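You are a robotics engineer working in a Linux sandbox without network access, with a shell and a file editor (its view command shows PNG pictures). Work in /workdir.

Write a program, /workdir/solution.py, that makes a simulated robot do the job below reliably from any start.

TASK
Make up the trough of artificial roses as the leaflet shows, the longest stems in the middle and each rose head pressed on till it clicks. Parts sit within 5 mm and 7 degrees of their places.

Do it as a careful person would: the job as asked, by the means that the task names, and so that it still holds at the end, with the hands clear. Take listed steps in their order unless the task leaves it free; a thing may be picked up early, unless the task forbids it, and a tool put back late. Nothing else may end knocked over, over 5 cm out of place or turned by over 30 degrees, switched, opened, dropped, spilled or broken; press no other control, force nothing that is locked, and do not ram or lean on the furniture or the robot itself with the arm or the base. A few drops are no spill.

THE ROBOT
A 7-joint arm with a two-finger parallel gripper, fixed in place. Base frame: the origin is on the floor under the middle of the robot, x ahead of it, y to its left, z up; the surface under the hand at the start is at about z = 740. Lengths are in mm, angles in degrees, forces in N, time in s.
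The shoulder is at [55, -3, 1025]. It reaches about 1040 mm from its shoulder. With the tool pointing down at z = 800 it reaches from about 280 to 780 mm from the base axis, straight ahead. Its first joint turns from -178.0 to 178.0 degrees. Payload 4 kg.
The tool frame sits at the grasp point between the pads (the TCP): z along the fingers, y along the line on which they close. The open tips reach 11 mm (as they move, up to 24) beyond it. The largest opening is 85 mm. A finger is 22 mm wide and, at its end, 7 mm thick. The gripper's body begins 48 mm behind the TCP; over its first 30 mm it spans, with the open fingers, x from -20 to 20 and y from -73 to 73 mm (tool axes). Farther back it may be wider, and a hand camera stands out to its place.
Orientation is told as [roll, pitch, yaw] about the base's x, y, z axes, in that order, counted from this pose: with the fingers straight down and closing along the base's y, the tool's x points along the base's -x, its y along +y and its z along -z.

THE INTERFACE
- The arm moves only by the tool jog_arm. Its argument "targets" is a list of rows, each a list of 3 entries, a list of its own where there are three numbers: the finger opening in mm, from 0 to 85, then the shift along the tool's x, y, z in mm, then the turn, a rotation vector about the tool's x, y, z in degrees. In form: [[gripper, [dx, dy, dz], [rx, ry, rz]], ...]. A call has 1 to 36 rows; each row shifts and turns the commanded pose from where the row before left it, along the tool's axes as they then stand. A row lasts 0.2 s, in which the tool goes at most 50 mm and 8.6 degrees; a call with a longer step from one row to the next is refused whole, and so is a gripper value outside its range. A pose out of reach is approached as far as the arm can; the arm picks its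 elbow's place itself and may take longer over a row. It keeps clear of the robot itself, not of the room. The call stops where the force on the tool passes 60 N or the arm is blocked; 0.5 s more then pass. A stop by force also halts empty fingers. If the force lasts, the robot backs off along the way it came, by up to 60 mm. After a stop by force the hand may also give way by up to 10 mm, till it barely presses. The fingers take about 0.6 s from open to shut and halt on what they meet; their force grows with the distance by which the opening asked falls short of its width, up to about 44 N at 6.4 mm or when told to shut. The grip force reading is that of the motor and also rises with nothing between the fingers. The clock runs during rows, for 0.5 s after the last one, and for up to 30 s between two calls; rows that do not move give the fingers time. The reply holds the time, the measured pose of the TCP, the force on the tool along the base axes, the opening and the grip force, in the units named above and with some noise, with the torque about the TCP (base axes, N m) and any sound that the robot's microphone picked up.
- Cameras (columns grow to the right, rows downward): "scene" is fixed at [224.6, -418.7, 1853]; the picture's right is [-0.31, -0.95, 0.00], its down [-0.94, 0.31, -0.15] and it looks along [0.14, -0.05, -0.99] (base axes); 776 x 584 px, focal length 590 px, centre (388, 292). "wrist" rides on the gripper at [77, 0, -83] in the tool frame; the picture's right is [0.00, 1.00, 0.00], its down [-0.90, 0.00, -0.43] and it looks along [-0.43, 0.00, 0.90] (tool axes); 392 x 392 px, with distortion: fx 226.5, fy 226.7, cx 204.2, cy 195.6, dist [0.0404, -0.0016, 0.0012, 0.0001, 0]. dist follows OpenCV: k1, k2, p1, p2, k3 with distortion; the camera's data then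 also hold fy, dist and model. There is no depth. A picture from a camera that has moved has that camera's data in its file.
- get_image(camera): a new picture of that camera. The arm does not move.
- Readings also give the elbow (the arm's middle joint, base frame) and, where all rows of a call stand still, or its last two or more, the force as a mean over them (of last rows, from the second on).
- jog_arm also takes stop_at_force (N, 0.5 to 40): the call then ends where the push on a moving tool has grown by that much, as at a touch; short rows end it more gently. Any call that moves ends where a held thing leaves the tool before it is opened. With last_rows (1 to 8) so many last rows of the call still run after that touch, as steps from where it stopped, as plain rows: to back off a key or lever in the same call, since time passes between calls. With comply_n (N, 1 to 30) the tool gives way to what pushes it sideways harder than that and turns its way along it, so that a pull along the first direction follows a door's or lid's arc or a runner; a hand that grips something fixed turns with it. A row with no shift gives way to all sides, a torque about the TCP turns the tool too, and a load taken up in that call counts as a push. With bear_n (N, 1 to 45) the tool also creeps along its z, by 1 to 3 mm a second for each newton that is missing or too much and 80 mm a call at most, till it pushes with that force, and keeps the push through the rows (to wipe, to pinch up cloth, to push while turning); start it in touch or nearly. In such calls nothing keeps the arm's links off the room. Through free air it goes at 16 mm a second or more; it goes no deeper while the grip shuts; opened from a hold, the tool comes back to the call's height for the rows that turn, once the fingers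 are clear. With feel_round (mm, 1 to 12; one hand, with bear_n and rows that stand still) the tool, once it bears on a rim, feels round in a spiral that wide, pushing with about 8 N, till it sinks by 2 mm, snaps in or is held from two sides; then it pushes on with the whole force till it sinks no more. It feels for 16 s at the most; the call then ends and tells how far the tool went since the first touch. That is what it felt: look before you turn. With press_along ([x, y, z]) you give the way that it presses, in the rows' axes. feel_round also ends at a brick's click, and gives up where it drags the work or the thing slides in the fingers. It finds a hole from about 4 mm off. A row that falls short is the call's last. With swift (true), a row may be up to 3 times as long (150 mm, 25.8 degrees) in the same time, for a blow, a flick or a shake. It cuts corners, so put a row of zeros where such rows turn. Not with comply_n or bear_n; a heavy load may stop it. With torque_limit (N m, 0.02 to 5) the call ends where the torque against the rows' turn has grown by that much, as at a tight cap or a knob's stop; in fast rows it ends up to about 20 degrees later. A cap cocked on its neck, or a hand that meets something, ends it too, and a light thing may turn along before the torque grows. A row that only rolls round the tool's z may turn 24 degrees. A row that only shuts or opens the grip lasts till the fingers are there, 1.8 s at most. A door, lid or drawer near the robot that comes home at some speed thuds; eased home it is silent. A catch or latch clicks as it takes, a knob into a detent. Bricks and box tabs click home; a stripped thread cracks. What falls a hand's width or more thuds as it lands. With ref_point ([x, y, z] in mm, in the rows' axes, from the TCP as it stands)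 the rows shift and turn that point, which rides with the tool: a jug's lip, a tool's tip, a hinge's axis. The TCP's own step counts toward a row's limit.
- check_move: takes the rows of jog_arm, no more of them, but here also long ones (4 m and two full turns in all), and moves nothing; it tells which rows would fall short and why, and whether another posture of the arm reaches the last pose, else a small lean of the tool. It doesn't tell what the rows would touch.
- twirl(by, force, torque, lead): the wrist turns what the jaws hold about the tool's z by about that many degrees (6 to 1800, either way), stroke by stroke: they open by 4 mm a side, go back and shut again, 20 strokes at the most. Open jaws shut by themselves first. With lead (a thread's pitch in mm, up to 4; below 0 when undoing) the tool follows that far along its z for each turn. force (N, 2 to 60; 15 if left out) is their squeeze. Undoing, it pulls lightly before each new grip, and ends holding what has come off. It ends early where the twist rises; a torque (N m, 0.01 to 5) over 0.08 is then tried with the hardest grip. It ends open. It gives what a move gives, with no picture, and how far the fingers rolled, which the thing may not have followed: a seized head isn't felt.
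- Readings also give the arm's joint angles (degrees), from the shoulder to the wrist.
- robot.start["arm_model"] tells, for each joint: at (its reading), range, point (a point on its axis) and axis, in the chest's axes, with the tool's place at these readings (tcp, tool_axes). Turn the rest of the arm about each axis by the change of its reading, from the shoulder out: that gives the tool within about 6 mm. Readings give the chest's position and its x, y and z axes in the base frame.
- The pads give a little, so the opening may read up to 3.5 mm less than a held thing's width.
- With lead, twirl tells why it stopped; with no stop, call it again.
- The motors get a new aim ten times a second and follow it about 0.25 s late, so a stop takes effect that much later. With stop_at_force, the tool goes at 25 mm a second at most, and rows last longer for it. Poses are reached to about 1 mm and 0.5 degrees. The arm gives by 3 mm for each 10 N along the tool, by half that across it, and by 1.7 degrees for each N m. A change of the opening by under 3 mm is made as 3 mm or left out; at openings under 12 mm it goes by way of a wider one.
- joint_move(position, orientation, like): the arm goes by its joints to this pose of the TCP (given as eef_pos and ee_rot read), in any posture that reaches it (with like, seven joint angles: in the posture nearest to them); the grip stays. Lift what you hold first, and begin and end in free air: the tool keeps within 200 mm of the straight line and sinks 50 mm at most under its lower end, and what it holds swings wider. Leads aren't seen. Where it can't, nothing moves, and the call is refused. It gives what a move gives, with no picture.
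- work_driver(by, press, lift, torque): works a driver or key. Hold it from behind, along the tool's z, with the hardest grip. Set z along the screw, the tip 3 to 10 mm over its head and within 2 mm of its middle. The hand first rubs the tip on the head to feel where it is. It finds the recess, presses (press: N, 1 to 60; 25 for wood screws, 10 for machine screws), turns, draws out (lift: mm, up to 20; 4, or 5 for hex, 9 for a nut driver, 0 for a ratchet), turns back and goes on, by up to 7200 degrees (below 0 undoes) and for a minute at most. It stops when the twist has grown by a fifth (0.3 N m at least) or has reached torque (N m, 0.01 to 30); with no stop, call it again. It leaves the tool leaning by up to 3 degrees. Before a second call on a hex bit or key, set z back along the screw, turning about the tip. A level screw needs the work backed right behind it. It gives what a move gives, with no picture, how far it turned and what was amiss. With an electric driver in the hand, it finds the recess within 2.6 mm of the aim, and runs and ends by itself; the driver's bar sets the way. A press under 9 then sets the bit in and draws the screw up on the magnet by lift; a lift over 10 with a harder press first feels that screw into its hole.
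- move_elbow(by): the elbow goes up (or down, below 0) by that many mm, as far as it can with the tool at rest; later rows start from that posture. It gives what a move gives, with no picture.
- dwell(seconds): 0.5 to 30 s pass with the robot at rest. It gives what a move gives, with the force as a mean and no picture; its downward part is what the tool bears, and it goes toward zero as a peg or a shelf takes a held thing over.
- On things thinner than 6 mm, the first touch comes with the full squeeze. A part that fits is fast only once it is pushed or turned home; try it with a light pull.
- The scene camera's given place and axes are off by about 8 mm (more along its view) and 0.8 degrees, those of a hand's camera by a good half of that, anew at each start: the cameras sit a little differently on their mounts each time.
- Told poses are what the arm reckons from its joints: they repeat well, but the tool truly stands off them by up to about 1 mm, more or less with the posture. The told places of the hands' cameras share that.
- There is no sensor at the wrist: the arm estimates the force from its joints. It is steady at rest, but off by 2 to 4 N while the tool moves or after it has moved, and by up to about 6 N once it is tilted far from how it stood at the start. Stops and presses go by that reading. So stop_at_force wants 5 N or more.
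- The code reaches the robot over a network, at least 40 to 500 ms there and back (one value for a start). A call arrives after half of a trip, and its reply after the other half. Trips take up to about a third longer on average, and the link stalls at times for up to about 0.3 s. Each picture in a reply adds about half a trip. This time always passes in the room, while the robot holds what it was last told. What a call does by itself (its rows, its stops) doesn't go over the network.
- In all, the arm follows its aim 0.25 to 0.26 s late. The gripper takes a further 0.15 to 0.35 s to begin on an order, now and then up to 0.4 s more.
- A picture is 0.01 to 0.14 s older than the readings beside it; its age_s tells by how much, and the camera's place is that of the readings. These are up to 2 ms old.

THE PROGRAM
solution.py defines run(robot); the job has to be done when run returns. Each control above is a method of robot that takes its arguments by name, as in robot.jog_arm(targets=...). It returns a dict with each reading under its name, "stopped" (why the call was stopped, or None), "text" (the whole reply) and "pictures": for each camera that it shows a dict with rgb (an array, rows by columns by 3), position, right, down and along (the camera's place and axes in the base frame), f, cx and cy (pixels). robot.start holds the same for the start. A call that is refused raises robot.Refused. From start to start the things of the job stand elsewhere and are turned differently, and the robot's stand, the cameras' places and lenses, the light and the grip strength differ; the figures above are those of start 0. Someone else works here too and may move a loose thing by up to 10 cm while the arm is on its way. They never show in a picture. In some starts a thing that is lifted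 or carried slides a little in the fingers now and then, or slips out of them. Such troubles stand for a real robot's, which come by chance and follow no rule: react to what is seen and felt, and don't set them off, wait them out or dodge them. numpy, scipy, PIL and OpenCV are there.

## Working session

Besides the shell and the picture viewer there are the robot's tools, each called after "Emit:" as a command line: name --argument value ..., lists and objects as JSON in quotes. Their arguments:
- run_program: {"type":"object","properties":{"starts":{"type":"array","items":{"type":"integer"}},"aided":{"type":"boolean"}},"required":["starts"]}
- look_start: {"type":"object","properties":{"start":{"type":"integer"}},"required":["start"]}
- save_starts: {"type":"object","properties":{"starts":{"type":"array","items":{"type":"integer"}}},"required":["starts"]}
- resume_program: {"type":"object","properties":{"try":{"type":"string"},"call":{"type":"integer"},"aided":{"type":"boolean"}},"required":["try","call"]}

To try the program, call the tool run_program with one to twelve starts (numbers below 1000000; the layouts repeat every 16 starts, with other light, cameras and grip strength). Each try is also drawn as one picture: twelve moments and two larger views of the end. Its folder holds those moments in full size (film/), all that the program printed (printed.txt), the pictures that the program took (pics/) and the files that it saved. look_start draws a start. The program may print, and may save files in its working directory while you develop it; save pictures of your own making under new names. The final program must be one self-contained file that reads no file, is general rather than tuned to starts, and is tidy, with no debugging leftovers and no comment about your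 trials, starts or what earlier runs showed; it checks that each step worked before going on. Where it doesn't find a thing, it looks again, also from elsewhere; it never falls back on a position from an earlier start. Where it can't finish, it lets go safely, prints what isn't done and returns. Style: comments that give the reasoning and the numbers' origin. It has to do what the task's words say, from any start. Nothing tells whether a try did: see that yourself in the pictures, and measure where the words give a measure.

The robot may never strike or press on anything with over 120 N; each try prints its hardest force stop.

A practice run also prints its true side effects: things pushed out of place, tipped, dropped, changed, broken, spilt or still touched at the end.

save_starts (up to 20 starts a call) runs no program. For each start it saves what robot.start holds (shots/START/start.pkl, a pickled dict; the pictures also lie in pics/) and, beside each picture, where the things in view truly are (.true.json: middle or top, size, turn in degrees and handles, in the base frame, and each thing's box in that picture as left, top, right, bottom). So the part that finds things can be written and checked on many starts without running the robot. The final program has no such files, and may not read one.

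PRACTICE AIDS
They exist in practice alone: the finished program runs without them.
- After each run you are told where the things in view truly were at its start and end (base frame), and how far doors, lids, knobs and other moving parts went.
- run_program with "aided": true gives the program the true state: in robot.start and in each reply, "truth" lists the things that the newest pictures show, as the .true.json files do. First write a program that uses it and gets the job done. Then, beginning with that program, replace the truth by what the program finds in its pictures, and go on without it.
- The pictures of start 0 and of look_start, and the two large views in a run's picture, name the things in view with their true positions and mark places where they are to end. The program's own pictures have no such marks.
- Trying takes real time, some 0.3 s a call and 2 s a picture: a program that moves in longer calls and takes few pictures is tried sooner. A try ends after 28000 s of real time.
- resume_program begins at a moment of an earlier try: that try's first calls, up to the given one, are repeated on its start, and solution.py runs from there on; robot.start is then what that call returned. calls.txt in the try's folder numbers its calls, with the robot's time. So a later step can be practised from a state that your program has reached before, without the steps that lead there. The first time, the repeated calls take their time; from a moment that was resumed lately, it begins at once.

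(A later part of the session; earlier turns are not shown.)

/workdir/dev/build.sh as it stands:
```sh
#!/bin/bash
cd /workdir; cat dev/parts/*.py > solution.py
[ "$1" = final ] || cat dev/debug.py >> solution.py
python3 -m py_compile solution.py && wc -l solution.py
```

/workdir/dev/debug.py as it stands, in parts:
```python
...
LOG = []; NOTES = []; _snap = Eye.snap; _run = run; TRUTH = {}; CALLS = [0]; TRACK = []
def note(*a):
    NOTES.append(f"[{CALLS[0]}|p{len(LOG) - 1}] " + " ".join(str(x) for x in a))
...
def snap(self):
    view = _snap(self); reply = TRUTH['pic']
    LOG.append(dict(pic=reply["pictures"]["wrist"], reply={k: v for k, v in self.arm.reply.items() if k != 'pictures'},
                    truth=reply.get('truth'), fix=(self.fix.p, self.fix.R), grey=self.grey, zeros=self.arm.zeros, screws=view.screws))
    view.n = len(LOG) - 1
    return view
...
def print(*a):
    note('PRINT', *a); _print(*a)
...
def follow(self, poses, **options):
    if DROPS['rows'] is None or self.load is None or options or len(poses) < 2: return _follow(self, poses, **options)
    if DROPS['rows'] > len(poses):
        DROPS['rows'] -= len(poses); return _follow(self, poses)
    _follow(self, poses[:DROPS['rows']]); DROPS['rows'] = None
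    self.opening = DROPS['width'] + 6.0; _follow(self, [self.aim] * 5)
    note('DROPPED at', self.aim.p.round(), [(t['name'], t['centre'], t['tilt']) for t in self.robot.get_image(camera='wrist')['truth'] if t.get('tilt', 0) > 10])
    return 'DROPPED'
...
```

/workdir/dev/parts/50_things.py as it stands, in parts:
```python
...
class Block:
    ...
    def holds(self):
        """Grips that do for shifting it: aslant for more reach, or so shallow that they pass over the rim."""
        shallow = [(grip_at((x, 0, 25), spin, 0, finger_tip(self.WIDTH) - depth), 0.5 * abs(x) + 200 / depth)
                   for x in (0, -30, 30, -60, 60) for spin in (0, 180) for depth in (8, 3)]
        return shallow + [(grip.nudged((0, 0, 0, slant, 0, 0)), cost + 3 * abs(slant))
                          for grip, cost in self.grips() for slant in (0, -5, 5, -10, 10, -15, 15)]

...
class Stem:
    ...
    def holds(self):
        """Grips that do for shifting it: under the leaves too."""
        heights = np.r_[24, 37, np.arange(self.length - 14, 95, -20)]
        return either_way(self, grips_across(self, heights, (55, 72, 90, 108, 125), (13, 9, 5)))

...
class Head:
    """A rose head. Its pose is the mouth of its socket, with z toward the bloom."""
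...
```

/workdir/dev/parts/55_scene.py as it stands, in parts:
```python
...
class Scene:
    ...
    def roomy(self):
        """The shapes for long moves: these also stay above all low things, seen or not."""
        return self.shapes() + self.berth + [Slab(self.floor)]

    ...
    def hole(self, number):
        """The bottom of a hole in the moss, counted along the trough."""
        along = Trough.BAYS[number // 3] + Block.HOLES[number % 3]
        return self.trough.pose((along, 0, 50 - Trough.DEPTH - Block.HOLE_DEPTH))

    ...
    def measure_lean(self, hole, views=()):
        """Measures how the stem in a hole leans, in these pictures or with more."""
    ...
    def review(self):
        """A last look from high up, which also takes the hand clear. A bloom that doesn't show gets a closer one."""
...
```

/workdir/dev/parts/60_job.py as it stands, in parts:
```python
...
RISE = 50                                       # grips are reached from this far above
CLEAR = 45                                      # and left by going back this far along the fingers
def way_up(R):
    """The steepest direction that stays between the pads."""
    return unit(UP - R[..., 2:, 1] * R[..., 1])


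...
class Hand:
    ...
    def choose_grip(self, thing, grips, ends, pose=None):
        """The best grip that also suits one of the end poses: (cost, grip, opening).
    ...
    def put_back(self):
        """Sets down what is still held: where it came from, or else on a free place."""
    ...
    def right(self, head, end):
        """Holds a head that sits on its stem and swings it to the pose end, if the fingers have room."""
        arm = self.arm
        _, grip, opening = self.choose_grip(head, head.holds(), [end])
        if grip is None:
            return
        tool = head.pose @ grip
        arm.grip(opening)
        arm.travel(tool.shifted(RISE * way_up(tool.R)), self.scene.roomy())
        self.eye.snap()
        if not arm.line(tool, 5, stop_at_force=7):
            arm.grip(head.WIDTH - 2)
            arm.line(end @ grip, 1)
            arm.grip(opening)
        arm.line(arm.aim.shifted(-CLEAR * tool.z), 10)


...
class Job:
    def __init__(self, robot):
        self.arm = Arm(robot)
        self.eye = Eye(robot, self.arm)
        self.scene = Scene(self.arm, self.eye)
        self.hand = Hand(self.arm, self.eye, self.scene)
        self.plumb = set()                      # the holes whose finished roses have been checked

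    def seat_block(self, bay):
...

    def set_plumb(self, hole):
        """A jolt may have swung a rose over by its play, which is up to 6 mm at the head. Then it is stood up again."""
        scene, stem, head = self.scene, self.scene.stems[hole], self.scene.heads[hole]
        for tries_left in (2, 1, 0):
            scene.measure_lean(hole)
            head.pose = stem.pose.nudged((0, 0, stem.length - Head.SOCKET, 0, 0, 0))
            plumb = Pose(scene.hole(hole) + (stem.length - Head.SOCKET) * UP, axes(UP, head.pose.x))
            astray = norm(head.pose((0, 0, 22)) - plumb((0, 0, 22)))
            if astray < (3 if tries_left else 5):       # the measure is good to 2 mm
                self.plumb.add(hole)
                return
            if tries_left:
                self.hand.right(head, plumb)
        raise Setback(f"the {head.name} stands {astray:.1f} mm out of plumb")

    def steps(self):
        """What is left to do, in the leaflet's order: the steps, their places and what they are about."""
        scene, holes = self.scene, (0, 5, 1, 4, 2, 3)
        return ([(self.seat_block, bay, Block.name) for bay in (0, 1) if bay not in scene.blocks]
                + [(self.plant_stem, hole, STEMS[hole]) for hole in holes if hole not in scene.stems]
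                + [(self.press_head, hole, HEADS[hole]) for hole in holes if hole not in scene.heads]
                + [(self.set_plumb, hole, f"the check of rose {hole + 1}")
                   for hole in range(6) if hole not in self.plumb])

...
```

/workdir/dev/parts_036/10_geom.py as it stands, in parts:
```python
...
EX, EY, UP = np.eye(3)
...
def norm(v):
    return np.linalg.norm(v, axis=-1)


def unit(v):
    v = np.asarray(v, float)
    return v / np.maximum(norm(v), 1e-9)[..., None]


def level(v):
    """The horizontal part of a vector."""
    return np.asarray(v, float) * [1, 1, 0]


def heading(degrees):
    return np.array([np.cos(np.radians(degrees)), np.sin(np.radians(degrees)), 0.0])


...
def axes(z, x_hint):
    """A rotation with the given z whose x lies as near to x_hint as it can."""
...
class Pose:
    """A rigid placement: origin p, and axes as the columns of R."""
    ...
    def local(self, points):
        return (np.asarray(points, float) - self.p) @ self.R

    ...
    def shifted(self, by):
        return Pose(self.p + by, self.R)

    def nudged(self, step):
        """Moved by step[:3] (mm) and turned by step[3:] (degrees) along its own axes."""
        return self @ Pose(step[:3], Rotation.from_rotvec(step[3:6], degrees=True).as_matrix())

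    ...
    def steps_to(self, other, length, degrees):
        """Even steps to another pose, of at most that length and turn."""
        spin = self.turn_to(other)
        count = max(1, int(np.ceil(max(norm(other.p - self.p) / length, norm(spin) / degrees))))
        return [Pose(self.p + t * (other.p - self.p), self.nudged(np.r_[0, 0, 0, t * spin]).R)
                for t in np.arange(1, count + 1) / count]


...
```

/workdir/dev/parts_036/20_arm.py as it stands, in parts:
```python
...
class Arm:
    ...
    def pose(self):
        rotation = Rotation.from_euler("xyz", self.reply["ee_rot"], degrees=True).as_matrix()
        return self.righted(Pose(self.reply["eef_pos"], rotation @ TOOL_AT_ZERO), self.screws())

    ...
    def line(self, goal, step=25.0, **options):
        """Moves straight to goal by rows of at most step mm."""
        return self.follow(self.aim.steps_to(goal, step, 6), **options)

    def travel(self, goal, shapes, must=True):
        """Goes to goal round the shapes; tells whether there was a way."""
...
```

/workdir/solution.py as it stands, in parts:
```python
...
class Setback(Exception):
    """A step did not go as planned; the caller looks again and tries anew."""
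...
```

```bash
cd /workdir && cat > dev/trial.py <<'EOF'
rng=np.random.default_rng(2); sc=job.scene; arm=job.arm; hand=job.hand
REF={}
def truth_offs():
    job.eye.snap(); T=LOG[-1]['truth']
    for t in T:
        if 'moss' in t['name']: REF[int(sc.trough.pose.local(np.array(t['centre'],float))[0]>0)]=np.array(t['centre'],float)
    U=sc.trough.pose.x; H=[REF[b]+x*U for b in (0,1) for x in (-51,0,51)]
    C=[np.array(t['centre'],float) for t in T if 'head' in t['name']]
    D=[min(norm(level(c-h)) for c in C) for h in H]
    return ' '.join('%.0f'%d if d<15 else '-' for d in D)
def right(head,end,variant):
    _,grip,opening=hand.choose_grip(head,head.holds(),[end])
    tool=head.pose@grip
    arm.grip(opening); arm.travel(tool.shifted(RISE*way_up(tool.R)),sc.roomy()); job.eye.snap()
    if not arm.line(tool,5,stop_at_force=7):
        arm.grip(0)
        arm.follow(arm.aim.steps_to(end@grip,1,6)+[end@grip]*2)
        if variant=='B':
            arm.grip(head.WIDTH+2.5); arm.follow([arm.aim]*6)
        if variant=='C':
            arm.grip(head.WIDTH+2.5); arm.follow([arm.aim]*2); arm.grip(0); arm.grip(head.WIDTH+2.5); arm.follow([arm.aim]*6)
        arm.grip(opening); arm.follow([arm.aim])
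    arm.line(arm.aim.shifted(-CLEAR*tool.z),10)
job.eye.snap(); sc.review(); note('OFFS start',truth_offs())
for it in range(24):
    k=[2,1,3,4][it%4]; stem,head=sc.stems[k],sc.heads[k]; variant='ABC'[it%3]
    try:
        head.pose=Pose(sc.hole(k)+(stem.length-Head.SOCKET)*UP,axes(UP,head.pose.x))
        way=unit(UP+np.radians(1.7)*heading(rng.uniform(0,360)))
        right(head,Pose(sc.hole(k)+10*UP+(stem.length-Head.SOCKET-10)*way,axes(way,head.pose.x)),'A')
        arm.robot.dwell(seconds=4.0)
        sc.measure_lean(k); before=truth_offs()
        head.pose=stem.pose.nudged((0,0,stem.length-Head.SOCKET,0,0,0))
        right(head,Pose(sc.hole(k)+(stem.length-Head.SOCKET)*UP,axes(UP,head.pose.x)),variant)
        seq=[]
        for dt in (0.5,2,3,6):
            arm.robot.dwell(seconds=float(dt)); seq.append(truth_offs().split()[k])
        sc.review()
        note('OFFS',variant,k,'before',before,'| own',*seq,'| after',truth_offs())
    except Setback as e:
        note('OFFS setback',e); hand.put_back()
EOF
dev/build.sh
```

```text
2591 solution.py
```

Emit:
resume_program --try "037_start137" --call 647 --aided true

```text
start 137: the program ran to its end; ended at 2697 s after 1113 calls; force stops 0; side effects: none; picture: runs/039_start137/film.png
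truly, at the start (base frame, mm): moss block middle [262.0, -520.0, 774.0], turned -142.0 degrees; moss block middle [501.0, -605.0, 772.0], turned -8.0 degrees; short stem middle [495.0, -140.0, 756.0], turned 45.0 degrees; medium stem middle [515.0, -237.0, 831.0], turned -135.0 degrees; long stem middle [519.0, -349.0, 845.0], turned -135.0 degrees; long stem middle [462.0, -290.0, 846.0], turned -135.0 degrees; medium stem middle [571.0, -294.0, 831.0], turned -135.0 degrees; short stem middle [406.0, -236.0, 815.0], turned -135.0 degrees; yellow rose head middle [148.0, -601.0, 787.0], turned -135.0 degrees; pink rose head middle [152.0, -711.0, 787.0], turned -135.0 degrees; white rose head middle [92.0, -544.0, 787.0], turned -135.0 degrees; white rose head middle [95.0, -654.0, 787.0], turned -135.0 degrees; pink rose head middle [39.0, -598.0, 787.0], turned -135.0 degrees; yellow rose head middle [205.0, -658.0, 787.0], turned -135.0 degrees; flower kit board middle [343.0, -484.0, 758.0], turned -135.0 degrees; flower trough middle [380.0, -521.0, 772.0], turned -135.0 degrees
truly, at the end (base frame, mm): moss block middle [433.0, -468.0, 782.0], turned 45.0 degrees; moss block middle [324.0, -577.0, 782.0], turned -135.0 degrees; short stem middle [290.0, -611.0, 835.0], turned -32.0 degrees; medium stem middle [328.0, -577.0, 850.0], turned -75.0 degrees; long stem middle [358.0, -538.0, 865.0], turned 61.0 degrees; long stem middle [396.0, -508.0, 865.0], turned 174.0 degrees; medium stem middle [437.0, -468.0, 850.0], turned -97.0 degrees; short stem middle [473.0, -431.0, 836.0], turned -73.0 degrees; yellow rose head middle [288.0, -614.0, 910.0], turned -45.0 degrees; pink rose head middle [433.0, -468.0, 940.0], turned -48.0 degrees; white rose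 head middle [361.0, -540.0, 970.0], turned -90.0 degrees; white rose head middle [397.0, -504.0, 970.0], turned -106.0 degrees; pink rose head middle [324.0, -578.0, 940.0], turned -91.0 degrees; yellow rose head middle [469.0, -435.0, 910.0], turned -91.0 degrees; flower trough middle [379.0, -522.0, 772.0], turned -135.0 degrees; flower kit board middle [343.0, -484.0, 758.0], turned -135.0 degrees
pics 274 calls 1760 cpu 47 wall 2111 clock 2696.7
```

```bash
cd /workdir; grep -E "OFFS|CRASH" runs/039_start137/notes.txt | cut -c1-140; grep -E "TOUCH|stopped|heard" runs/039_start137/notes.txt | head -8 | cut -c1-200
```

```text
[651|p2] OFFS start 1 1 5 2 4 1
[691|p13] OFFS A 2 before 2 0 1 1 4 1 | own 1 1 1 1 | after 1 0 1 1 4 1
[740|p24] OFFS B 1 before 4 4 2 1 4 1 | own 1 1 1 1 | after 4 1 1 1 4 1
[790|p35] OFFS C 3 before 4 0 1 1 4 1 | own 1 1 1 1 | after 4 0 1 1 4 1
[833|p46] OFFS A 4 before 4 0 1 1 1 1 | own 0 0 0 0 | after 4 0 1 2 0 1
[877|p57] OFFS B 2 before 4 1 3 2 0 1 | own 1 1 1 1 | after 4 1 1 2 0 1
[927|p68] OFFS C 1 before 3 4 0 2 0 1 | own 1 1 1 1 | after 4 1 1 2 0 1
[969|p79] OFFS A 3 before 4 1 1 6 0 1 | own 1 1 1 1 | after 4 1 1 1 1 1
[1012|p90] OFFS B 4 before 4 1 1 1 5 1 | own 0 0 0 0 | after 4 1 1 1 0 1
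[1059|p101] OFFS C 2 before 4 2 5 1 1 1 | own 1 1 1 1 | after 3 1 1 1 1 1
[1104|p112] OFFS A 1 before 3 5 2 1 1 1 | own 0 0 0 0 | after 4 0 2 1 1 1
[1149|p124] OFFS B 3 before 4 1 2 4 1 1 | own 1 1 1 1 | after 4 1 2 1 0 1
[1200|p135] OFFS C 4 before 4 1 2 1 5 1 | own 1 1 1 1 | after 4 1 2 1 1 1
[1242|p146] OFFS A 2 before 5 1 5 1 1 1 | own 1 1 1 1 | after 3 0 1 1 1 1
[1288|p157] OFFS B 1 before 3 4 1 1 1 1 | own 0 0 0 0 | after 3 0 1 1 1 1
[1339|p169] OFFS C 3 before 3 0 1 5 1 1 | own 2 2 2 2 | after 3 0 1 2 0 1
[1389|p183] OFFS A 4 before 3 0 1 1 5 1 | own 1 1 1 1 | after 3 0 1 1 1 1
[1435|p194] OFFS B 2 before 3 0 5 1 1 1 | own 1 1 1 1 | after 4 1 1 1 2 1
[1483|p205] OFFS C 1 before 3 4 1 1 3 1 | own 0 0 0 0 | after 3 0 2 1 3 1
[1525|p216] OFFS A 3 before 4 1 2 5 3 1 | own 1 1 1 1 | after 4 1 2 1 2 1
[1577|p229] OFFS B 4 before 4 1 2 1 4 1 | own 1 1 1 1 | after 4 1 1 1 1 1
[1624|p240] OFFS C 2 before 5 4 5 1 1 1 | own 3 3 3 3 | after 3 0 3 1 1 1
[1667|p251] OFFS A 1 before 4 4 1 1 1 1 | own 0 0 0 0 | after 4 0 3 1 1 1
[1711|p262] OFFS B 3 before 3 0 1 5 1 1 | own 1 1 1 1 | after 3 0 3 1 1 1
[1760|p273] OFFS C 4 before 3 0 3 1 5 1 | own 1 1 1 1 | after 3 0 0 1 1 1
```

```bash
cd /workdir && mv dev/trial.py dev/trial_right.py && python3 - <<'EOF'
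p='/workdir/dev/parts/60_job.py'; s=open(p).read()
a=s.index('    def set_plumb(self, hole):'); b=s.index('    def steps(self):')
s=s[:a]+'''    def set_plumb(self, hole):
        """A jolt may have swung a rose over by its play, up to 6 mm at the head. Then it is stood up again."""
        scene, stem, head = self.scene, self.scene.stems[hole], self.scene.heads[hole]
        scene.measure_lean(hole)
        head.pose = stem.pose.nudged((0, 0, stem.length - Head.SOCKET, 0, 0, 0))
        plumb = Pose(scene.hole(hole) + (stem.length - Head.SOCKET) * UP, axes(UP, head.pose.x))
        astray = norm(head.pose((0, 0, 22)) - plumb((0, 0, 22)))
        if astray < (3 if self.rightings_left[hole] else 5):    # 5 are allowed, and the measure is good to 2
            self.plumb.add(hole)
        elif self.rightings_left[hole]:
            self.rightings_left[hole] -= 1
            self.plumb -= {hole - 1, hole + 1}                  # they may get a jolt in turn
            self.hand.right(head, plumb)
        else:
            raise Setback(f"the {head.name} stands {astray:.1f} mm out of plumb")

'''+s[b:]
a="""            arm.grip(head.WIDTH - 2)
            arm.line(end @ grip, 1)
            arm.grip(opening)
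"""
assert s.count(a)==1
s=s.replace(a,"""            arm.grip(0)
            arm.follow(arm.aim.steps_to(end @ grip, 1, 6) + 2 * [end @ grip])
            arm.grip(opening)
            arm.follow([arm.aim])
""")
a="""have been checked
"""
assert s.count(a)==1
s=s.replace(a,a+"        self.rightings_left = [3] * 6\n")
open(p,'w').write(s)
EOF
dev/build.sh final && awk 'length>120{print FNR": "$0}' solution.py; python3 -m pyflakes solution.py 2>/dev/null; sed -n '/    def right(self/,/^class Job/p' solution.py; sed -n '/    def steps(self/,$p' solution.py
```

```text
2413 solution.py
    def right(self, head, end):
        """Holds a head that sits on its stem and swings it to the pose end, if the fingers have room."""
        arm = self.arm
        _, grip, opening = self.choose_grip(head, head.holds(), [end])
        if grip is None:
            return
        tool = head.pose @ grip
        arm.grip(opening)
        arm.travel(tool.shifted(RISE * way_up(tool.R)), self.scene.roomy())
        self.eye.snap()
        if not arm.line(tool, 5, stop_at_force=7):
            arm.grip(0)
            arm.follow(arm.aim.steps_to(end @ grip, 1, 6) + 2 * [end @ grip])
            arm.grip(opening)
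            arm.follow([arm.aim])
        arm.line(arm.aim.shifted(-CLEAR * tool.z), 10)


# ---------------------------------------------------------------------------------------------
# The job
# ---------------------------------------------------------------------------------------------
def spins(place, z=UP):
    """Poses at a place for a round thing, turned every way."""
    return [Pose(place, axes(z, heading(a))) for a in range(0, 360, 15)]


class Job:
    def steps(self):
        """What is left to do, in the leaflet's order: the steps, their places and what they are about."""
        scene, holes = self.scene, (0, 5, 1, 4, 2, 3)
        return ([(self.seat_block, bay, Block.name) for bay in (0, 1) if bay not in scene.blocks]
                + [(self.plant_stem, hole, STEMS[hole]) for hole in holes if hole not in scene.stems]
                + [(self.press_head, hole, HEADS[hole]) for hole in holes if hole not in scene.heads]
                + [(self.set_plumb, hole, f"the check of rose {hole + 1}")
                   for hole in range(6) if hole not in self.plumb])

    def work(self):
        """Gives up after six setbacks in a row that no further part in its place has made good."""
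        scene, setbacks, fewest = self.scene, 0, len(self.steps())
        while self.steps() and setbacks < 6:
            try:
                if not scene.known:
                    scene.survey()
                step, place, _ = self.steps()[0]
                step(place)
                if len(self.steps()) < fewest:
                    setbacks, fewest = 0, len(self.steps())
                if not self.steps():
                    scene.review()
            except Setback as setback:
                print(f"Setback: {setback}.")
                setbacks, scene.known = setbacks + 1, False
                self.hand.put_back()
        if not scene.known:
            with contextlib.suppress(Setback):
                scene.withdraw()
        left = [name for _, _, name in self.steps()]
        print(f"Not done: {', '.join(left)}." if left else "The trough is made up.")


def run(robot):
    Job(robot).work()
```

Emit:
run_program --starts '[143,144,145,146,147,148,149,150,151,152,153,154]' --aided false

```text
start 143: the program ran to its end; ended at 958 s after 635 calls; force stops 0; side effects: none; picture: runs/040_start143/film.png
truly, at the start (base frame, mm): moss block middle [375.0, -320.0, 774.0], turned 8.0 degrees; moss block middle [620.0, -484.0, 772.0], turned -40.0 degrees; short stem middle [565.0, -77.0, 815.0], turned -135.0 degrees; medium stem middle [621.0, -131.0, 831.0], turned -135.0 degrees; long stem middle [625.0, -243.0, 845.0], turned -135.0 degrees; long stem middle [568.0, -184.0, 846.0], turned -135.0 degrees; medium stem middle [677.0, -188.0, 831.0], turned -135.0 degrees; short stem middle [512.0, -130.0, 815.0], turned -135.0 degrees; yellow rose head middle [254.0, -495.0, 787.0], turned -135.0 degrees; pink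 rose head middle [258.0, -605.0, 787.0], turned -135.0 degrees; white rose head middle [198.0, -438.0, 787.0], turned -135.0 degrees; white rose head middle [201.0, -548.0, 787.0], turned -135.0 degrees; pink rose head middle [145.0, -491.0, 787.0], turned -135.0 degrees; yellow rose head middle [311.0, -552.0, 787.0], turned -135.0 degrees; flower kit board middle [449.0, -378.0, 758.0], turned -135.0 degrees; flower trough middle [486.0, -415.0, 772.0], turned -135.0 degrees
truly, at the end (base frame, mm): moss block middle [541.0, -361.0, 782.0], turned -135.0 degrees; moss block middle [432.0, -470.0, 782.0], turned -135.0 degrees; short stem middle [393.0, -503.0, 835.0], turned 37.0 degrees; medium stem middle [431.0, -474.0, 850.0], turned 164.0 degrees; long stem middle [465.0, -431.0, 865.0], turned 67.0 degrees; long stem middle [505.0, -401.0, 865.0], turned 180.0 degrees; medium stem middle [541.0, -365.0, 850.0], turned 175.0 degrees; short stem middle [576.0, -321.0, 835.0], turned 42.0 degrees; yellow rose head middle [395.0, -506.0, 910.0], turned 15.0 degrees; pink rose head middle [431.0, -470.0, 940.0], turned -105.0 degrees; white rose head middle [469.0, -433.0, 970.0], turned -90.0 degrees; white rose head middle [505.0, -397.0, 970.0], turned -90.0 degrees; pink rose head middle [541.0, -361.0, 940.0], turned -90.0 degrees; yellow rose head middle [578.0, -324.0, 910.0], turned -90.0 degrees; flower trough middle [485.0, -415.0, 772.0], turned -135.0 degrees; flower kit board middle [449.0, -378.0, 758.0], turned -135.0 degrees
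The trough is made up.

start 144: the program ran to its end; ended at 1251 s after 708 calls; force stops 0; side effects: none; picture: runs/040_start144/film.png
truly, at the start (base frame, mm): moss block middle [416.0, -408.0, 774.0], turned -107.0 degrees; moss block middle [447.0, -653.0, 774.0], turned -135.0 degrees; short stem middle [530.0, -183.0, 815.0], turned -135.0 degrees; medium stem middle [585.0, -237.0, 831.0], turned -135.0 degrees; long stem middle [590.0, -349.0, 845.0], turned -135.0 degrees; long stem middle [532.0, -290.0, 846.0], turned -135.0 degrees; medium stem middle [642.0, -294.0, 831.0], turned -135.0 degrees; short stem middle [476.0, -236.0, 815.0], turned -135.0 degrees; yellow rose head middle [219.0, -601.0, 787.0], turned -135.0 degrees; pink rose head middle [223.0, -711.0, 787.0], turned -135.0 degrees; white rose head middle [163.0, -545.0, 787.0], turned -135.0 degrees; white rose head middle [166.0, -654.0, 787.0], turned -135.0 degrees; pink rose head middle [109.0, -598.0, 787.0], turned -135.0 degrees; yellow rose head middle [276.0, -658.0, 787.0], turned -135.0 degrees; flower kit board middle [414.0, -484.0, 758.0], turned -135.0 degrees; flower trough middle [450.0, -521.0, 772.0], turned -135.0 degrees
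truly, at the end (base frame, mm): moss block middle [504.0, -466.0, 782.0], turned -135.0 degrees; moss block middle [394.0, -576.0, 782.0], turned -135.0 degrees; short stem middle [544.0, -431.0, 835.0], turned -117.0 degrees; medium stem middle [505.0, -469.0, 850.0], turned -160.0 degrees; long stem middle [464.0, -502.0, 865.0], turned 81.0 degrees; long stem middle [434.0, -537.0, 865.0], turned -40.0 degrees; medium stem middle [396.0, -580.0, 850.0], turned -159.0 degrees; short stem middle [359.0, -616.0, 835.0], turned -162.0 degrees; yellow rose head middle [357.0, -612.0, 910.0], turned -135.0 degrees; pink rose head middle [394.0, -576.0, 940.0], turned -75.0 degrees; white rose head middle [432.0, -540.0, 970.0], turned -90.0 degrees; white rose head middle [468.0, -502.0, 970.0], turned -90.0 degrees; pink rose head middle [504.0, -466.0, 940.0], turned -75.0 degrees; yellow rose head middle [540.0, -430.0, 910.0], turned -134.0 degrees; flower trough middle [450.0, -521.0, 772.0], turned -135.0 degrees; flower kit board middle [414.0, -484.0, 758.0], turned -135.0 degrees
The trough is made up.

start 145: the program ran to its end; ended at 1652 s after 948 calls; force stops 0; side effects: none; picture: runs/040_start145/film.png
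truly, at the start (base frame, mm): moss block middle [582.0, -377.0, 774.0], turned -135.0 degrees; moss block middle [448.0, -511.0, 774.0], turned -135.0 degrees; short stem middle [530.0, -42.0, 815.0], turned -135.0 degrees; medium stem middle [585.0, -96.0, 831.0], turned -135.0 degrees; long stem middle [590.0, -208.0, 845.0], turned -135.0 degrees; long stem middle [533.0, -151.0, 845.0], turned -135.0 degrees; medium stem middle [642.0, -152.0, 831.0], turned -135.0 degrees; short stem middle [477.0, -95.0, 815.0], turned -135.0 degrees; yellow rose head middle [219.0, -460.0, 787.0], turned -135.0 degrees; pink rose head middle [223.0, -569.0, 787.0], turned -135.0 degrees; white rose head middle [163.0, -403.0, 787.0], turned -135.0 degrees; white rose head middle [166.0, -513.0, 787.0], turned -135.0 degrees; pink rose head middle [110.0, -456.0, 787.0], turned -135.0 degrees; yellow rose head middle [276.0, -516.0, 787.0], turned -135.0 degrees; flower kit board middle [414.0, -343.0, 758.0], turned -135.0 degrees; flower trough middle [450.0, -380.0, 772.0], turned -135.0 degrees
truly, at the end (base frame, mm): moss block middle [504.0, -325.0, 782.0], turned -135.0 degrees; moss block middle [395.0, -432.0, 782.0], turned -135.0 degrees; short stem middle [539.0, -285.0, 835.0], turned 29.0 degrees; medium stem middle [509.0, -325.0, 850.0], turned -87.0 degrees; long stem middle [466.0, -358.0, 865.0], turned 23.0 degrees; long stem middle [429.0, -399.0, 865.0], turned 148.0 degrees; medium stem middle [399.0, -431.0, 850.0], turned -75.0 degrees; short stem middle [363.0, -468.0, 835.0], turned -75.0 degrees; yellow rose head middle [541.0, -288.0, 910.0], turned 0.0 degrees; pink rose head middle [505.0, -325.0, 940.0], turned -90.0 degrees; white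 rose head middle [432.0, -397.0, 970.0], turned -90.0 degrees; white rose head middle [468.0, -361.0, 970.0], turned -90.0 degrees; pink rose head middle [395.0, -432.0, 940.0], turned -120.0 degrees; yellow rose head middle [359.0, -469.0, 910.0], turned -120.0 degrees; flower trough middle [450.0, -379.0, 772.0], turned -135.0 degrees; flower kit board middle [414.0, -343.0, 758.0], turned -135.0 degrees
Setback: the moss block is not where it was.
Setback: the fingers did not close on the moss block.
Setback: the medium stem did not come up.
The trough is made up.

start 146: the program ran to its end; ended at 1335 s after 894 calls; force stops 0; side effects: none; picture: runs/040_start146/film.png
truly, at the start (base frame, mm): moss block middle [472.0, -214.0, 774.0], turned 24.0 degrees; moss block middle [683.0, -510.0, 765.0], turned -119.0 degrees; short stem middle [600.0, -42.0, 815.0], turned -135.0 degrees; medium stem middle [656.0, -96.0, 831.0], turned -135.0 degrees; long stem middle [660.0, -208.0, 845.0], turned -135.0 degrees; long stem middle [603.0, -149.0, 846.0], turned -135.0 degrees; medium stem middle [713.0, -153.0, 831.0], turned -135.0 degrees; short stem middle [547.0, -95.0, 815.0], turned -135.0 degrees; yellow rose head middle [290.0, -460.0, 787.0], turned -135.0 degrees; pink rose head middle [293.0, -569.0, 787.0], turned -135.0 degrees; white rose head middle [233.0, -403.0, 787.0], turned -135.0 degrees; white rose head middle [237.0, -513.0, 787.0], turned -135.0 degrees; pink rose head middle [180.0, -456.0, 787.0], turned -135.0 degrees; yellow rose head middle [346.0, -516.0, 787.0], turned -135.0 degrees; flower trough middle [521.0, -380.0, 772.0], turned -135.0 degrees; flower kit board middle [484.0, -343.0, 758.0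], turned -135.0 degrees
truly, at the end (base frame, mm): moss block middle [576.0, -324.0, 782.0], turned -135.0 degrees; moss block middle [467.0, -435.0, 782.0], turned -135.0 degrees; short stem middle [429.0, -475.0, 835.0], turned 152.0 degrees; medium stem middle [464.0, -432.0, 850.0], turned 41.0 degrees; long stem middle [502.0, -395.0, 865.0], turned 21.0 degrees; long stem middle [543.0, -359.0, 865.0], turned -71.0 degrees; medium stem middle [575.0, -328.0, 850.0], turned 174.0 degrees; short stem middle [613.0, -292.0, 835.0], turned -170.0 degrees; yellow rose head middle [430.0, -472.0, 910.0], turned -135.0 degrees; pink rose head middle [467.0, -435.0, 940.0], turned -90.0 degrees; white rose head middle [504.0, -398.0, 970.0], turned 90.0 degrees; white rose head middle [539.0, -360.0, 970.0], turned -75.0 degrees; pink rose head middle [575.0, -324.0, 940.0], turned -91.0 degrees; yellow rose head middle [613.0, -288.0, 910.0], turned 45.0 degrees; flower trough middle [521.0, -380.0, 772.0], turned -135.0 degrees; flower kit board middle [484.0, -343.0, 758.0], turned -135.0 degrees
Setback: the stem does not go into its hole.
The trough is made up.

start 147: the program ran to its end; ended at 1211 s after 709 calls; force stops 0; side effects: none; picture: runs/040_start147/film.png
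truly, at the start (base frame, mm): moss block middle [416.0, -351.0, 774.0], turned -19.0 degrees; moss block middle [483.0, -617.0, 774.0], turned -135.0 degrees; short stem middle [621.0, -82.0, 756.0], turned 88.0 degrees; medium stem middle [621.0, -202.0, 831.0], turned -135.0 degrees; long stem middle [625.0, -314.0, 845.0], turned -135.0 degrees; long stem middle [568.0, -255.0, 846.0], turned -135.0 degrees; medium stem middle [677.0, -259.0, 831.0], turned -135.0 degrees; short stem middle [491.0, -259.0, 765.0], turned -172.0 degrees; yellow rose head middle [254.0, -566.0, 787.0], turned -135.0 degrees; pink rose head middle [258.0, -675.0, 787.0], turned -135.0 degrees; white rose head middle [198.0, -509.0, 787.0], turned -135.0 degrees; white rose head middle [201.0, -619.0, 787.0], turned -135.0 degrees; pink rose head middle [145.0, -562.0, 787.0], turned -135.0 degrees; yellow rose head middle [311.0, -622.0, 787.0], turned -135.0 degrees
truly, at the end (base frame, mm): moss block middle [540.0, -431.0, 782.0], turned -135.0 degrees; moss block middle [430.0, -540.0, 782.0], turned -134.0 degrees; short stem middle [572.0, -394.0, 835.0], turned 86.0 degrees; medium stem middle [434.0, -541.0, 850.0], turned -88.0 degrees; long stem middle [508.0, -467.0, 865.0], turned -88.0 degrees; long stem middle [462.0, -502.0, 865.0], turned 78.0 degrees; medium stem middle [542.0, -427.0, 850.0], turned -27.0 degrees; short stem middle [397.0, -575.0, 835.0], turned -47.0 degrees; yellow rose head middle [573.0, -394.0, 910.0], turned -120.0 degrees; pink rose head middle [431.0, -541.0, 940.0], turned -90.0 degrees; white rose head middle [466.0, -503.0, 970.0], turned 30.0 degrees; white rose head middle [504.0, -468.0, 970.0], turned -75.0 degrees; pink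 rose head middle [540.0, -431.0, 940.0], turned -101.0 degrees; yellow rose head middle [394.0, -578.0, 910.0], turned -134.0 degrees; flower trough middle [485.0, -486.0, 772.0], turned -135.0 degrees; flower kit board middle [449.0, -449.0, 758.0], turned -135.0 degrees
The trough is made up.

start 148: the program ran to its end; ended at 1099 s after 737 calls; force stops 0; side effects: none; picture: runs/040_start148/film.png
truly, at the start (base frame, mm): moss block middle [368.0, -354.0, 774.0], turned -44.0 degrees; moss block middle [640.0, -504.0, 770.0], turned 101.0 degrees; short stem middle [565.0, -77.0, 815.0], turned -135.0 degrees; medium stem middle [621.0, -131.0, 831.0], turned -135.0 degrees; long stem middle [752.0, -266.0, 758.0], turned -116.0 degrees; long stem middle [568.0, -184.0, 846.0], turned -135.0 degrees; medium stem middle [707.0, -220.0, 767.0], turned -14.0 degrees; short stem middle [491.0, -143.0, 764.0], turned 22.0 degrees; yellow rose head middle [255.0, -495.0, 787.0], turned -135.0 degrees; pink rose head middle [258.0, -605.0, 787.0], turned -135.0 degrees; white rose head middle [198.0, -438.0, 787.0], turned -135.0 degrees; white rose head middle [202.0, -548.0, 787.0], turned -135.0 degrees; pink rose head middle [145.0, -491.0, 787.0], turned -135.0 degrees; yellow rose head middle [311.0, -552.0, 787.0], turned -135.0 degrees; flower kit board middle [449.0, -378.0, 758.0], turned -135.0 degrees; flower trough middle [486.0, -415.0, 772.0], turned -135.0 degrees
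truly, at the end (base frame, mm): moss block middle [539.0, -360.0, 782.0], turned -135.0 degrees; moss block middle [430.0, -470.0, 782.0], turned 45.0 degrees; short stem middle [573.0, -320.0, 835.0], turned 31.0 degrees; medium stem middle [542.0, -357.0, 850.0], turned -55.0 degrees; long stem middle [471.0, -432.0, 865.0], turned -55.0 degrees; long stem middle [498.0, -395.0, 865.0], turned 72.0 degrees; medium stem middle [434.0, -469.0, 850.0], turned -70.0 degrees; short stem middle [390.0, -505.0, 835.0], turned 72.0 degrees; yellow rose head middle [575.0, -323.0, 910.0], turned -60.0 degrees; pink rose head middle [539.0, -360.0, 940.0], turned -90.0 degrees; white rose head middle [502.0, -396.0, 970.0], turned -90.0 degrees; white rose head middle [468.0, -434.0, 970.0], turned -90.0 degrees; pink rose head middle [431.0, -471.0, 940.0], turned -105.0 degrees; yellow rose head middle [394.0, -506.0, 910.0], turned -135.0 degrees; flower trough middle [485.0, -415.0, 772.0], turned -135.0 degrees; flower kit board middle [449.0, -378.0, 758.0], turned -135.0 degrees
The trough is made up.

start 149: the program ran to its end; ended at 1267 s after 767 calls; force stops 0; side effects: none; picture: runs/040_start149/film.png
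truly, at the start (base frame, mm): moss block middle [286.0, -416.0, 774.0], turned -146.0 degrees; moss block middle [377.0, -653.0, 774.0], turned -135.0 degrees; short stem middle [546.0, -131.0, 751.0], turned -42.0 degrees; medium stem middle [445.0, -111.0, 758.0], turned 160.0 degrees; long stem middle [519.0, -349.0, 845.0], turned -135.0 degrees; long stem middle [463.0, -292.0, 846.0], turned -135.0 degrees; medium stem middle [594.0, -337.0, 767.0], turned -117.0 degrees; short stem middle [372.0, -279.0, 765.0], turned -104.0 degrees; yellow rose head middle [148.0, -601.0, 787.0], turned -135.0 degrees; pink rose head middle [152.0, -711.0, 787.0], turned -135.0 degrees; white rose head middle [92.0, -544.0, 787.0], turned -135.0 degrees; white rose head middle [95.0, -654.0, 787.0], turned -135.0 degrees; pink rose head middle [39.0, -598.0, 787.0], turned -135.0 degrees; yellow rose head middle [205.0, -658.0, 787.0], turned -135.0 degrees; flower kit board middle [343.0, -484.0, 758.0], turned -135.0 degrees; flower trough middle [380.0, -521.0, 772.0], turned -135.0 degrees
truly, at the end (base frame, mm): moss block middle [434.0, -468.0, 782.0], turned 45.0 degrees; moss block middle [325.0, -576.0, 782.0], turned -135.0 degrees; short stem middle [473.0, -435.0, 835.0], turned -160.0 degrees; medium stem middle [431.0, -467.0, 850.0], turned 80.0 degrees; long stem middle [396.0, -501.0, 865.0], turned 39.0 degrees; long stem middle [360.0, -544.0, 865.0], turned 168.0 degrees; medium stem middle [321.0, -575.0, 850.0], turned 72.0 degrees; short stem middle [292.0, -610.0, 835.0], turned -48.0 degrees; yellow rose head middle [289.0, -613.0, 910.0], turned -105.0 degrees; pink rose head middle [325.0, -576.0, 940.0], turned -90.0 degrees; white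 rose head middle [361.0, -540.0, 970.0], turned -90.0 degrees; white rose head middle [398.0, -504.0, 970.0], turned -105.0 degrees; pink rose head middle [435.0, -467.0, 940.0], turned -120.0 degrees; yellow rose head middle [471.0, -432.0, 910.0], turned -135.0 degrees; flower trough middle [380.0, -521.0, 772.0], turned -135.0 degrees; flower kit board middle [343.0, -484.0, 758.0], turned -135.0 degrees
truly, parts that move: pedal bin lid turns from 0 (shut) to 94 (open) degrees: -0 at the start, -0 to -0 on the way, -0 at the end
The trough is made up.

start 150: the program ran to its end; ended at 1202 s after 729 calls; force stops 0; side effects: none; picture: runs/040_start150/film.png
truly, at the start (base frame, mm): moss block middle [546.0, -483.0, 774.0], turned -135.0 degrees; moss block middle [412.0, -617.0, 774.0], turned -135.0 degrees; short stem middle [494.0, -148.0, 815.0], turned -135.0 degrees; medium stem middle [550.0, -202.0, 831.0], turned -135.0 degrees; long stem middle [554.0, -314.0, 845.0], turned -135.0 degrees; long stem middle [497.0, -255.0, 846.0], turned -135.0 degrees; medium stem middle [698.0, -358.0, 760.0], turned -114.0 degrees; short stem middle [441.0, -201.0, 815.0], turned -135.0 degrees; yellow rose head middle [184.0, -566.0, 787.0], turned -135.0 degrees; pink rose head middle [187.0, -675.0, 787.0], turned -135.0 degrees; white rose head middle [127.0, -509.0, 787.0], turned -135.0 degrees; white rose head middle [131.0, -619.0, 787.0], turned -135.0 degrees; pink rose head middle [74.0, -562.0, 787.0], turned -135.0 degrees; yellow rose head middle [240.0, -622.0, 787.0], turned -135.0 degrees; flower kit board middle [378.0, -449.0, 758.0], turned -135.0 degrees; flower trough middle [415.0, -486.0, 772.0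], turned -135.0 degrees
truly, at the end (base frame, mm): moss block middle [469.0, -431.0, 782.0], turned -135.0 degrees; moss block middle [359.0, -542.0, 782.0], turned -135.0 degrees; short stem middle [321.0, -574.0, 835.0], turned 31.0 degrees; medium stem middle [466.0, -429.0, 850.0], turned 53.0 degrees; long stem middle [400.0, -505.0, 865.0], turned -85.0 degrees; long stem middle [430.0, -465.0, 865.0], turned 48.0 degrees; medium stem middle [356.0, -541.0, 851.0], turned 108.0 degrees; short stem middle [504.0, -398.0, 835.0], turned 153.0 degrees; yellow rose head middle [505.0, -394.0, 910.0], turned -60.0 degrees; pink rose head middle [469.0, -431.0, 940.0], turned -74.0 degrees; white rose head middle [396.0, -506.0, 970.0], turned -90.0 degrees; white rose head middle [433.0, -467.0, 970.0], turned -90.0 degrees; pink rose head middle [360.0, -538.0, 940.0], turned -105.0 degrees; yellow rose head middle [322.0, -575.0, 910.0], turned -135.0 degrees; flower trough middle [414.0, -485.0, 772.0], turned -135.0 degrees; flower kit board middle [378.0, -449.0, 758.0], turned -135.0 degrees
The trough is made up.

start 151: the program ran to its end; ended at 1085 s after 667 calls; force stops 0; side effects: none; picture: runs/040_start151/film.png
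truly, at the start (base frame, mm): moss block middle [244.0, -385.0, 774.0], turned -114.0 degrees; moss block middle [377.0, -582.0, 774.0], turned -135.0 degrees; short stem middle [459.0, -113.0, 815.0], turned -135.0 degrees; medium stem middle [515.0, -167.0, 831.0], turned -135.0 degrees; long stem middle [519.0, -279.0, 845.0], turned -135.0 degrees; long stem middle [462.0, -219.0, 846.0], turned -135.0 degrees; medium stem middle [571.0, -223.0, 831.0], turned -135.0 degrees; short stem middle [406.0, -166.0, 815.0], turned -135.0 degrees; yellow rose head middle [148.0, -530.0, 787.0], turned -135.0 degrees; pink rose head middle [152.0, -640.0, 787.0], turned -135.0 degrees; white rose head middle [92.0, -474.0, 787.0], turned -135.0 degrees; white rose head middle [95.0, -583.0, 787.0], turned -135.0 degrees; pink rose head middle [39.0, -527.0, 787.0], turned -135.0 degrees; yellow rose head middle [205.0, -587.0, 787.0], turned -135.0 degrees; flower kit board middle [343.0, -414.0, 758.0], turned -135.0 degrees; flower trough middle [380.0, -451.0, 772.0], turned -135.0 degrees
truly, at the end (base frame, mm): moss block middle [435.0, -397.0, 782.0], turned -135.0 degrees; moss block middle [325.0, -506.0, 782.0], turned -135.0 degrees; short stem middle [287.0, -546.0, 835.0], turned 154.0 degrees; medium stem middle [324.0, -510.0, 850.0], turned 157.0 degrees; long stem middle [366.0, -469.0, 865.0], turned -85.0 degrees; long stem middle [397.0, -437.0, 865.0], turned 153.0 degrees; medium stem middle [439.0, -396.0, 850.0], turned -85.0 degrees; short stem middle [469.0, -357.0, 835.0], turned 45.0 degrees; yellow rose head middle [289.0, -543.0, 910.0], turned -105.0 degrees; pink rose head middle [435.0, -396.0, 940.0], turned -104.0 degrees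; white rose head middle [362.0, -470.0, 970.0], turned -90.0 degrees; white rose head middle [398.0, -433.0, 970.0], turned -105.0 degrees; pink rose head middle [325.0, -506.0, 940.0], turned -120.0 degrees; yellow rose head middle [473.0, -360.0, 910.0], turned -104.0 degrees; flower trough middle [380.0, -451.0, 772.0], turned -135.0 degrees; flower kit board middle [343.0, -414.0, 758.0], turned -135.0 degrees
The trough is made up.

start 152: the program ran to its end; ended at 1259 s after 858 calls; force stops 0; side effects: none; picture: runs/040_start152/film.png
truly, at the start (base frame, mm): moss block middle [409.0, -344.0, 774.0], turned -150.0 degrees; moss block middle [447.0, -582.0, 774.0], turned -135.0 degrees; short stem middle [530.0, -113.0, 815.0], turned -135.0 degrees; medium stem middle [585.0, -167.0, 831.0], turned -135.0 degrees; long stem middle [717.0, -339.0, 764.0], turned 69.0 degrees; long stem middle [532.0, -219.0, 846.0], turned -135.0 degrees; medium stem middle [693.0, -235.0, 767.0], turned -20.0 degrees; short stem middle [477.0, -166.0, 815.0], turned -135.0 degrees; yellow rose head middle [219.0, -530.0, 787.0], turned -135.0 degrees; pink rose head middle [223.0, -640.0, 787.0], turned -135.0 degrees; white rose head middle [163.0, -474.0, 787.0], turned -135.0 degrees; white rose head middle [166.0, -583.0, 787.0], turned -135.0 degrees; pink rose head middle [109.0, -527.0, 787.0], turned -135.0 degrees; yellow rose head middle [276.0, -587.0, 787.0], turned -135.0 degrees; flower trough middle [450.0, -451.0, 772.0], turned -135.0 degrees; flower kit board middle [414.0, -414.0, 758.0], turned -135.0 degrees
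truly, at the end (base frame, mm): moss block middle [506.0, -395.0, 782.0], turned 45.0 degrees; moss block middle [396.0, -506.0, 782.0], turned -135.0 degrees; short stem middle [359.0, -545.0, 836.0], turned 171.0 degrees; medium stem middle [505.0, -399.0, 850.0], turned 168.0 degrees; long stem middle [428.0, -469.0, 865.0], turned 81.0 degrees; long stem middle [469.0, -435.0, 865.0], turned -178.0 degrees; medium stem middle [399.0, -503.0, 850.0], turned -38.0 degrees; short stem middle [540.0, -355.0, 835.0], turned 31.0 degrees; yellow rose head middle [542.0, -359.0, 910.0], turned -60.0 degrees; pink rose head middle [506.0, -395.0, 940.0], turned -75.0 degrees; white rose head middle [432.0, -469.0, 970.0], turned -90.0 degrees; white rose head middle [469.0, -432.0, 970.0], turned -90.0 degrees; pink rose head middle [396.0, -506.0, 940.0], turned -106.0 degrees; yellow rose head middle [359.0, -539.0, 910.0], turned -135.0 degrees; flower trough middle [450.0, -450.0, 772.0], turned -135.0 degrees; flower kit board middle [414.0, -414.0, 758.0], turned -135.0 degrees
Setback: a move ended early: stopped in row 1: the held thing left the tool; the commanded pose is now the measured one.
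Setback: the moss block is not where it was.
The trough is made up.

start 153: the program ran to its end; ended at 1037 s after 692 calls; force stops 0; side effects: none; picture: runs/040_start153/film.png
truly, at the start (base frame, mm): moss block middle [262.0, -520.0, 774.0], turned -143.0 degrees; moss block middle [501.0, -605.0, 772.0], turned -8.0 degrees; short stem middle [495.0, -140.0, 756.0], turned 45.0 degrees; medium stem middle [515.0, -237.0, 831.0], turned -135.0 degrees; long stem middle [519.0, -349.0, 845.0], turned -135.0 degrees; long stem middle [462.0, -290.0, 846.0], turned -135.0 degrees; medium stem middle [571.0, -294.0, 831.0], turned -135.0 degrees; short stem middle [406.0, -236.0, 815.0], turned -135.0 degrees; yellow rose head middle [148.0, -601.0, 787.0], turned -135.0 degrees; pink rose head middle [152.0, -711.0, 787.0], turned -135.0 degrees; white rose head middle [92.0, -544.0, 787.0], turned -135.0 degrees; white rose head middle [95.0, -654.0, 787.0], turned -135.0 degrees; pink rose head middle [39.0, -598.0, 787.0], turned -135.0 degrees; yellow rose head middle [205.0, -658.0, 787.0], turned -135.0 degrees
truly, at the end (base frame, mm): moss block middle [434.0, -467.0, 782.0], turned -135.0 degrees; moss block middle [324.0, -575.0, 782.0], turned -135.0 degrees; short stem middle [284.0, -610.0, 835.0], turned 59.0 degrees; medium stem middle [323.0, -579.0, 850.0], turned 171.0 degrees; long stem middle [359.0, -542.0, 865.0], turned 160.0 degrees; long stem middle [396.0, -500.0, 865.0], turned 36.0 degrees; medium stem middle [433.0, -470.0, 850.0], turned 163.0 degrees; short stem middle [469.0, -428.0, 835.0], turned 41.0 degrees; yellow rose head middle [288.0, -612.0, 910.0], turned -76.0 degrees; pink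 rose head middle [434.0, -466.0, 940.0], turned -60.0 degrees; white rose head middle [360.0, -539.0, 970.0], turned -90.0 degrees; white rose head middle [398.0, -503.0, 970.0], turned -105.0 degrees; pink rose head middle [324.0, -576.0, 940.0], turned -105.0 degrees; yellow rose head middle [471.0, -430.0, 910.0], turned -135.0 degrees; flower trough middle [379.0, -521.0, 772.0], turned -135.0 degrees; flower kit board middle [343.0, -484.0, 758.0], turned -135.0 degrees
The trough is made up.

start 154: the program ran to its end; ended at 1779 s after 1095 calls; force stops 0; side effects: none; picture: runs/040_start154/film.png
truly, at the start (base frame, mm): moss block middle [432.0, -5.0, 774.0], turned -96.0 degrees; moss block middle [628.0, -195.0, 774.0], turned -90.0 degrees; short stem middle [354.0, 195.0, 815.0], turned -90.0 degrees; medium stem middle [432.0, 196.0, 831.0], turned -90.0 degrees; long stem middle [633.0, 169.0, 764.0], turned 111.0 degrees; long stem middle [431.0, 121.0, 846.0], turned -90.0 degrees; medium stem middle [512.0, 196.0, 831.0], turned -90.0 degrees; short stem middle [354.0, 120.0, 815.0], turned -90.0 degrees; yellow rose head middle [430.0, -320.0, 787.0], turned -90.0 degrees; pink rose head middle [510.0, -395.0, 787.0], turned -90.0 degrees; white rose head middle [350.0, -320.0, 787.0], turned -90.0 degrees; white rose head middle [430.0, -395.0, 787.0], turned -90.0 degrees; pink rose head middle [350.0, -395.0, 787.0], turned -90.0 degrees; yellow rose head middle [510.0, -320.0, 787.0], turned -90.0 degrees; flower trough middle [537.0, -100.0, 772.0], turned -90.0 degrees; flower kit board middle [485.0, -100.0, 758.0], turned -90.0 degrees
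truly, at the end (base frame, mm): moss block middle [537.0, -178.0, 782.0], turned 90.0 degrees; moss block middle [537.0, -23.0, 782.0], turned -90.0 degrees; short stem middle [535.0, -226.0, 835.0], turned 35.0 degrees; medium stem middle [540.0, -178.0, 850.0], turned -90.0 degrees; long stem middle [534.0, -129.0, 865.0], turned 125.0 degrees; long stem middle [537.0, -78.0, 865.0], turned 172.0 degrees; medium stem middle [534.0, -20.0, 850.0], turned 41.0 degrees; short stem middle [541.0, 29.0, 835.0], turned -90.0 degrees; yellow rose head middle [537.0, -229.0, 910.0], turned -46.0 degrees; pink rose head middle [537.0, -23.0, 940.0], turned -75.0 degrees; white rose head middle [537.0, -126.0, 970.0], turned 0.0 degrees; white rose head middle [537.0, -75.0, 970.0], turned -30.0 degrees; pink rose head middle [537.0, -178.0, 940.0], turned -15.0 degrees; yellow rose head middle [537.0, 29.0, 910.0], turned -75.0 degrees; flower trough middle [537.0, -100.0, 772.0], turned -90.0 degrees; flower kit board middle [485.0, -100.0, 758.0], turned -90.0 degrees
Setback: the pictures lack: short stem, medium stem, short stem.
Setback: the pictures lack: medium stem, long stem, medium stem, short stem.
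Setback: the pictures lack: short stem, short stem.
The trough is made up.
```

```bash
cd /workdir && cat > dev/offs.py <<'EOF'
"""distance of each head from the plumb line of its hole: stdin rows 'start tx ty yaw  x y x y ... (6 heads)'"""
import sys,numpy as np
for l in sys.stdin:
    v=list(map(float,l.split())); c=np.array(v[1:3]); a=np.radians(v[3]); U=np.array([np.cos(a),np.sin(a)])
    H=[c+u*U for u in (-128.15,-77.15,-26.15,26.15,77.15,128.15)]; P=np.reshape(v[4:],(-1,2))
    print(int(v[0]),[round(float(min(np.linalg.norm(p-h) for p in P)),1) for h in H])
EOF
python3 dev/offs.py <<'EOF'
143 485 -415 -135 395 -506 431 -470 469 -433 505 -397 541 -361 578 -324
144 450 -521 -135 357 -612 394 -576 432 -540 468 -502 504 -466 540 -430
145 450 -379 -135 541 -288 505 -325 432 -397 468 -361 395 -432 359 -469
146 521 -380 -135 430 -472 467 -435 504 -398 539 -360 575 -324 613 -288
147 485 -486 -135 573 -394 431 -541 466 -503 504 -468 540 -431 394 -578
148 485 -415 -135 575 -323 539 -360 502 -396 468 -434 431 -471 394 -506
149 380 -521 -135 289 -613 325 -576 361 -540 398 -504 435 -467 471 -432
150 414 -485 -135 505 -394 469 -431 396 -506 433 -467 360 -538 322 -575
151 380 -451 -135 289 -543 435 -396 362 -470 398 -433 325 -506 473 -360
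152 450 -450 -135 542 -359 506 -395 432 -469 469 -432 396 -506 359 -539
153 379 -521 -135 288 -612 434 -466 360 -539 398 -503 324 -576 471 -430
154 537 -100 -90 537 -229 537 -23 537 -126 537 -75 537 -178 537 29
EOF
cat dev/mont.py | head -30; ls runs/040_start154/pics/*.png | head -24 | xargs -n1 basename | tr '\n' ' '
```

```text
143 [2.4, 1.5, 1.6, 2.5, 0.7, 0.7]
144 [0.7, 0.7, 0.7, 0.7, 1.5, 2.4]
145 [0.5, 0.7, 0.7, 0.7, 1.6, 0.7]
146 [2.0, 1.5, 1.6, 1.6, 0.7, 1.4]
147 [3.0, 0.6, 0.7, 1.6, 0.7, 1.4]
148 [1.5, 0.7, 1.6, 1.6, 1.5, 0.5]
149 [1.7, 0.7, 1.6, 0.7, 0.6, 1.4]
150 [0.5, 0.7, 0.7, 2.6, 1.6, 1.5]
151 [2.4, 0.6, 0.7, 0.7, 0.6, 1.4]
152 [1.4, 1.5, 0.7, 0.7, 1.5, 1.7]
153 [1.4, 0.6, 0.7, 0.7, 0.6, 0.5]
154 [0.8, 0.2, 1.2, 0.2, 0.8, 0.8]
import sys,cv2,numpy as np
def mont(files,out='/tmp/a.png',cols=2,scale=2.0,gain=1.0):
    ims=[]
    for f in files:
        im=cv2.imread(f) if isinstance(f,str) else f
        im=cv2.resize(im,None,fx=scale,fy=scale,interpolation=cv2.INTER_CUBIC if scale>=1 else cv2.INTER_AREA)
        im=np.clip(im*gain,0,255).astype(np.uint8)
        if isinstance(f,str): cv2.putText(im,f.split('/')[-1],(4,14),0,0.5,(0,255,255),1)
        ims.append(im)
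    h=max(i.shape[0] for i in ims);w=max(i.shape[1] for i in ims)
    rows=(len(ims)+cols-1)//cols
    M=np.zeros((rows*h,cols*w,3),np.uint8)
    for k,i in enumerate(ims): M[k//cols*h:k//cols*h+i.shape[0],k%cols*w:k%cols*w+i.shape[1]]=i
    cv2.imwrite(out,M)
if __name__=='__main__':
    mont(sys.argv[4:],cols=int(sys.argv[1]),scale=float(sys.argv[2]),gain=float(sys.argv[3]))
000_scene.png 000_wrist.png 004_wrist.png 008_wrist.png 010_wrist.png 013_wrist.png 015_wrist.png 018_wrist.png 020_wrist.png 023_wrist.png 026_wrist.png 028_wrist.png 033_wrist.png 040_wrist.png 043_wrist.png 046_wrist.png 051_wrist.png 057_wrist.png 067_wrist.png 072_wrist.png 076_wrist.png 081_wrist.png 086_wrist.png 092_wrist.png 
```

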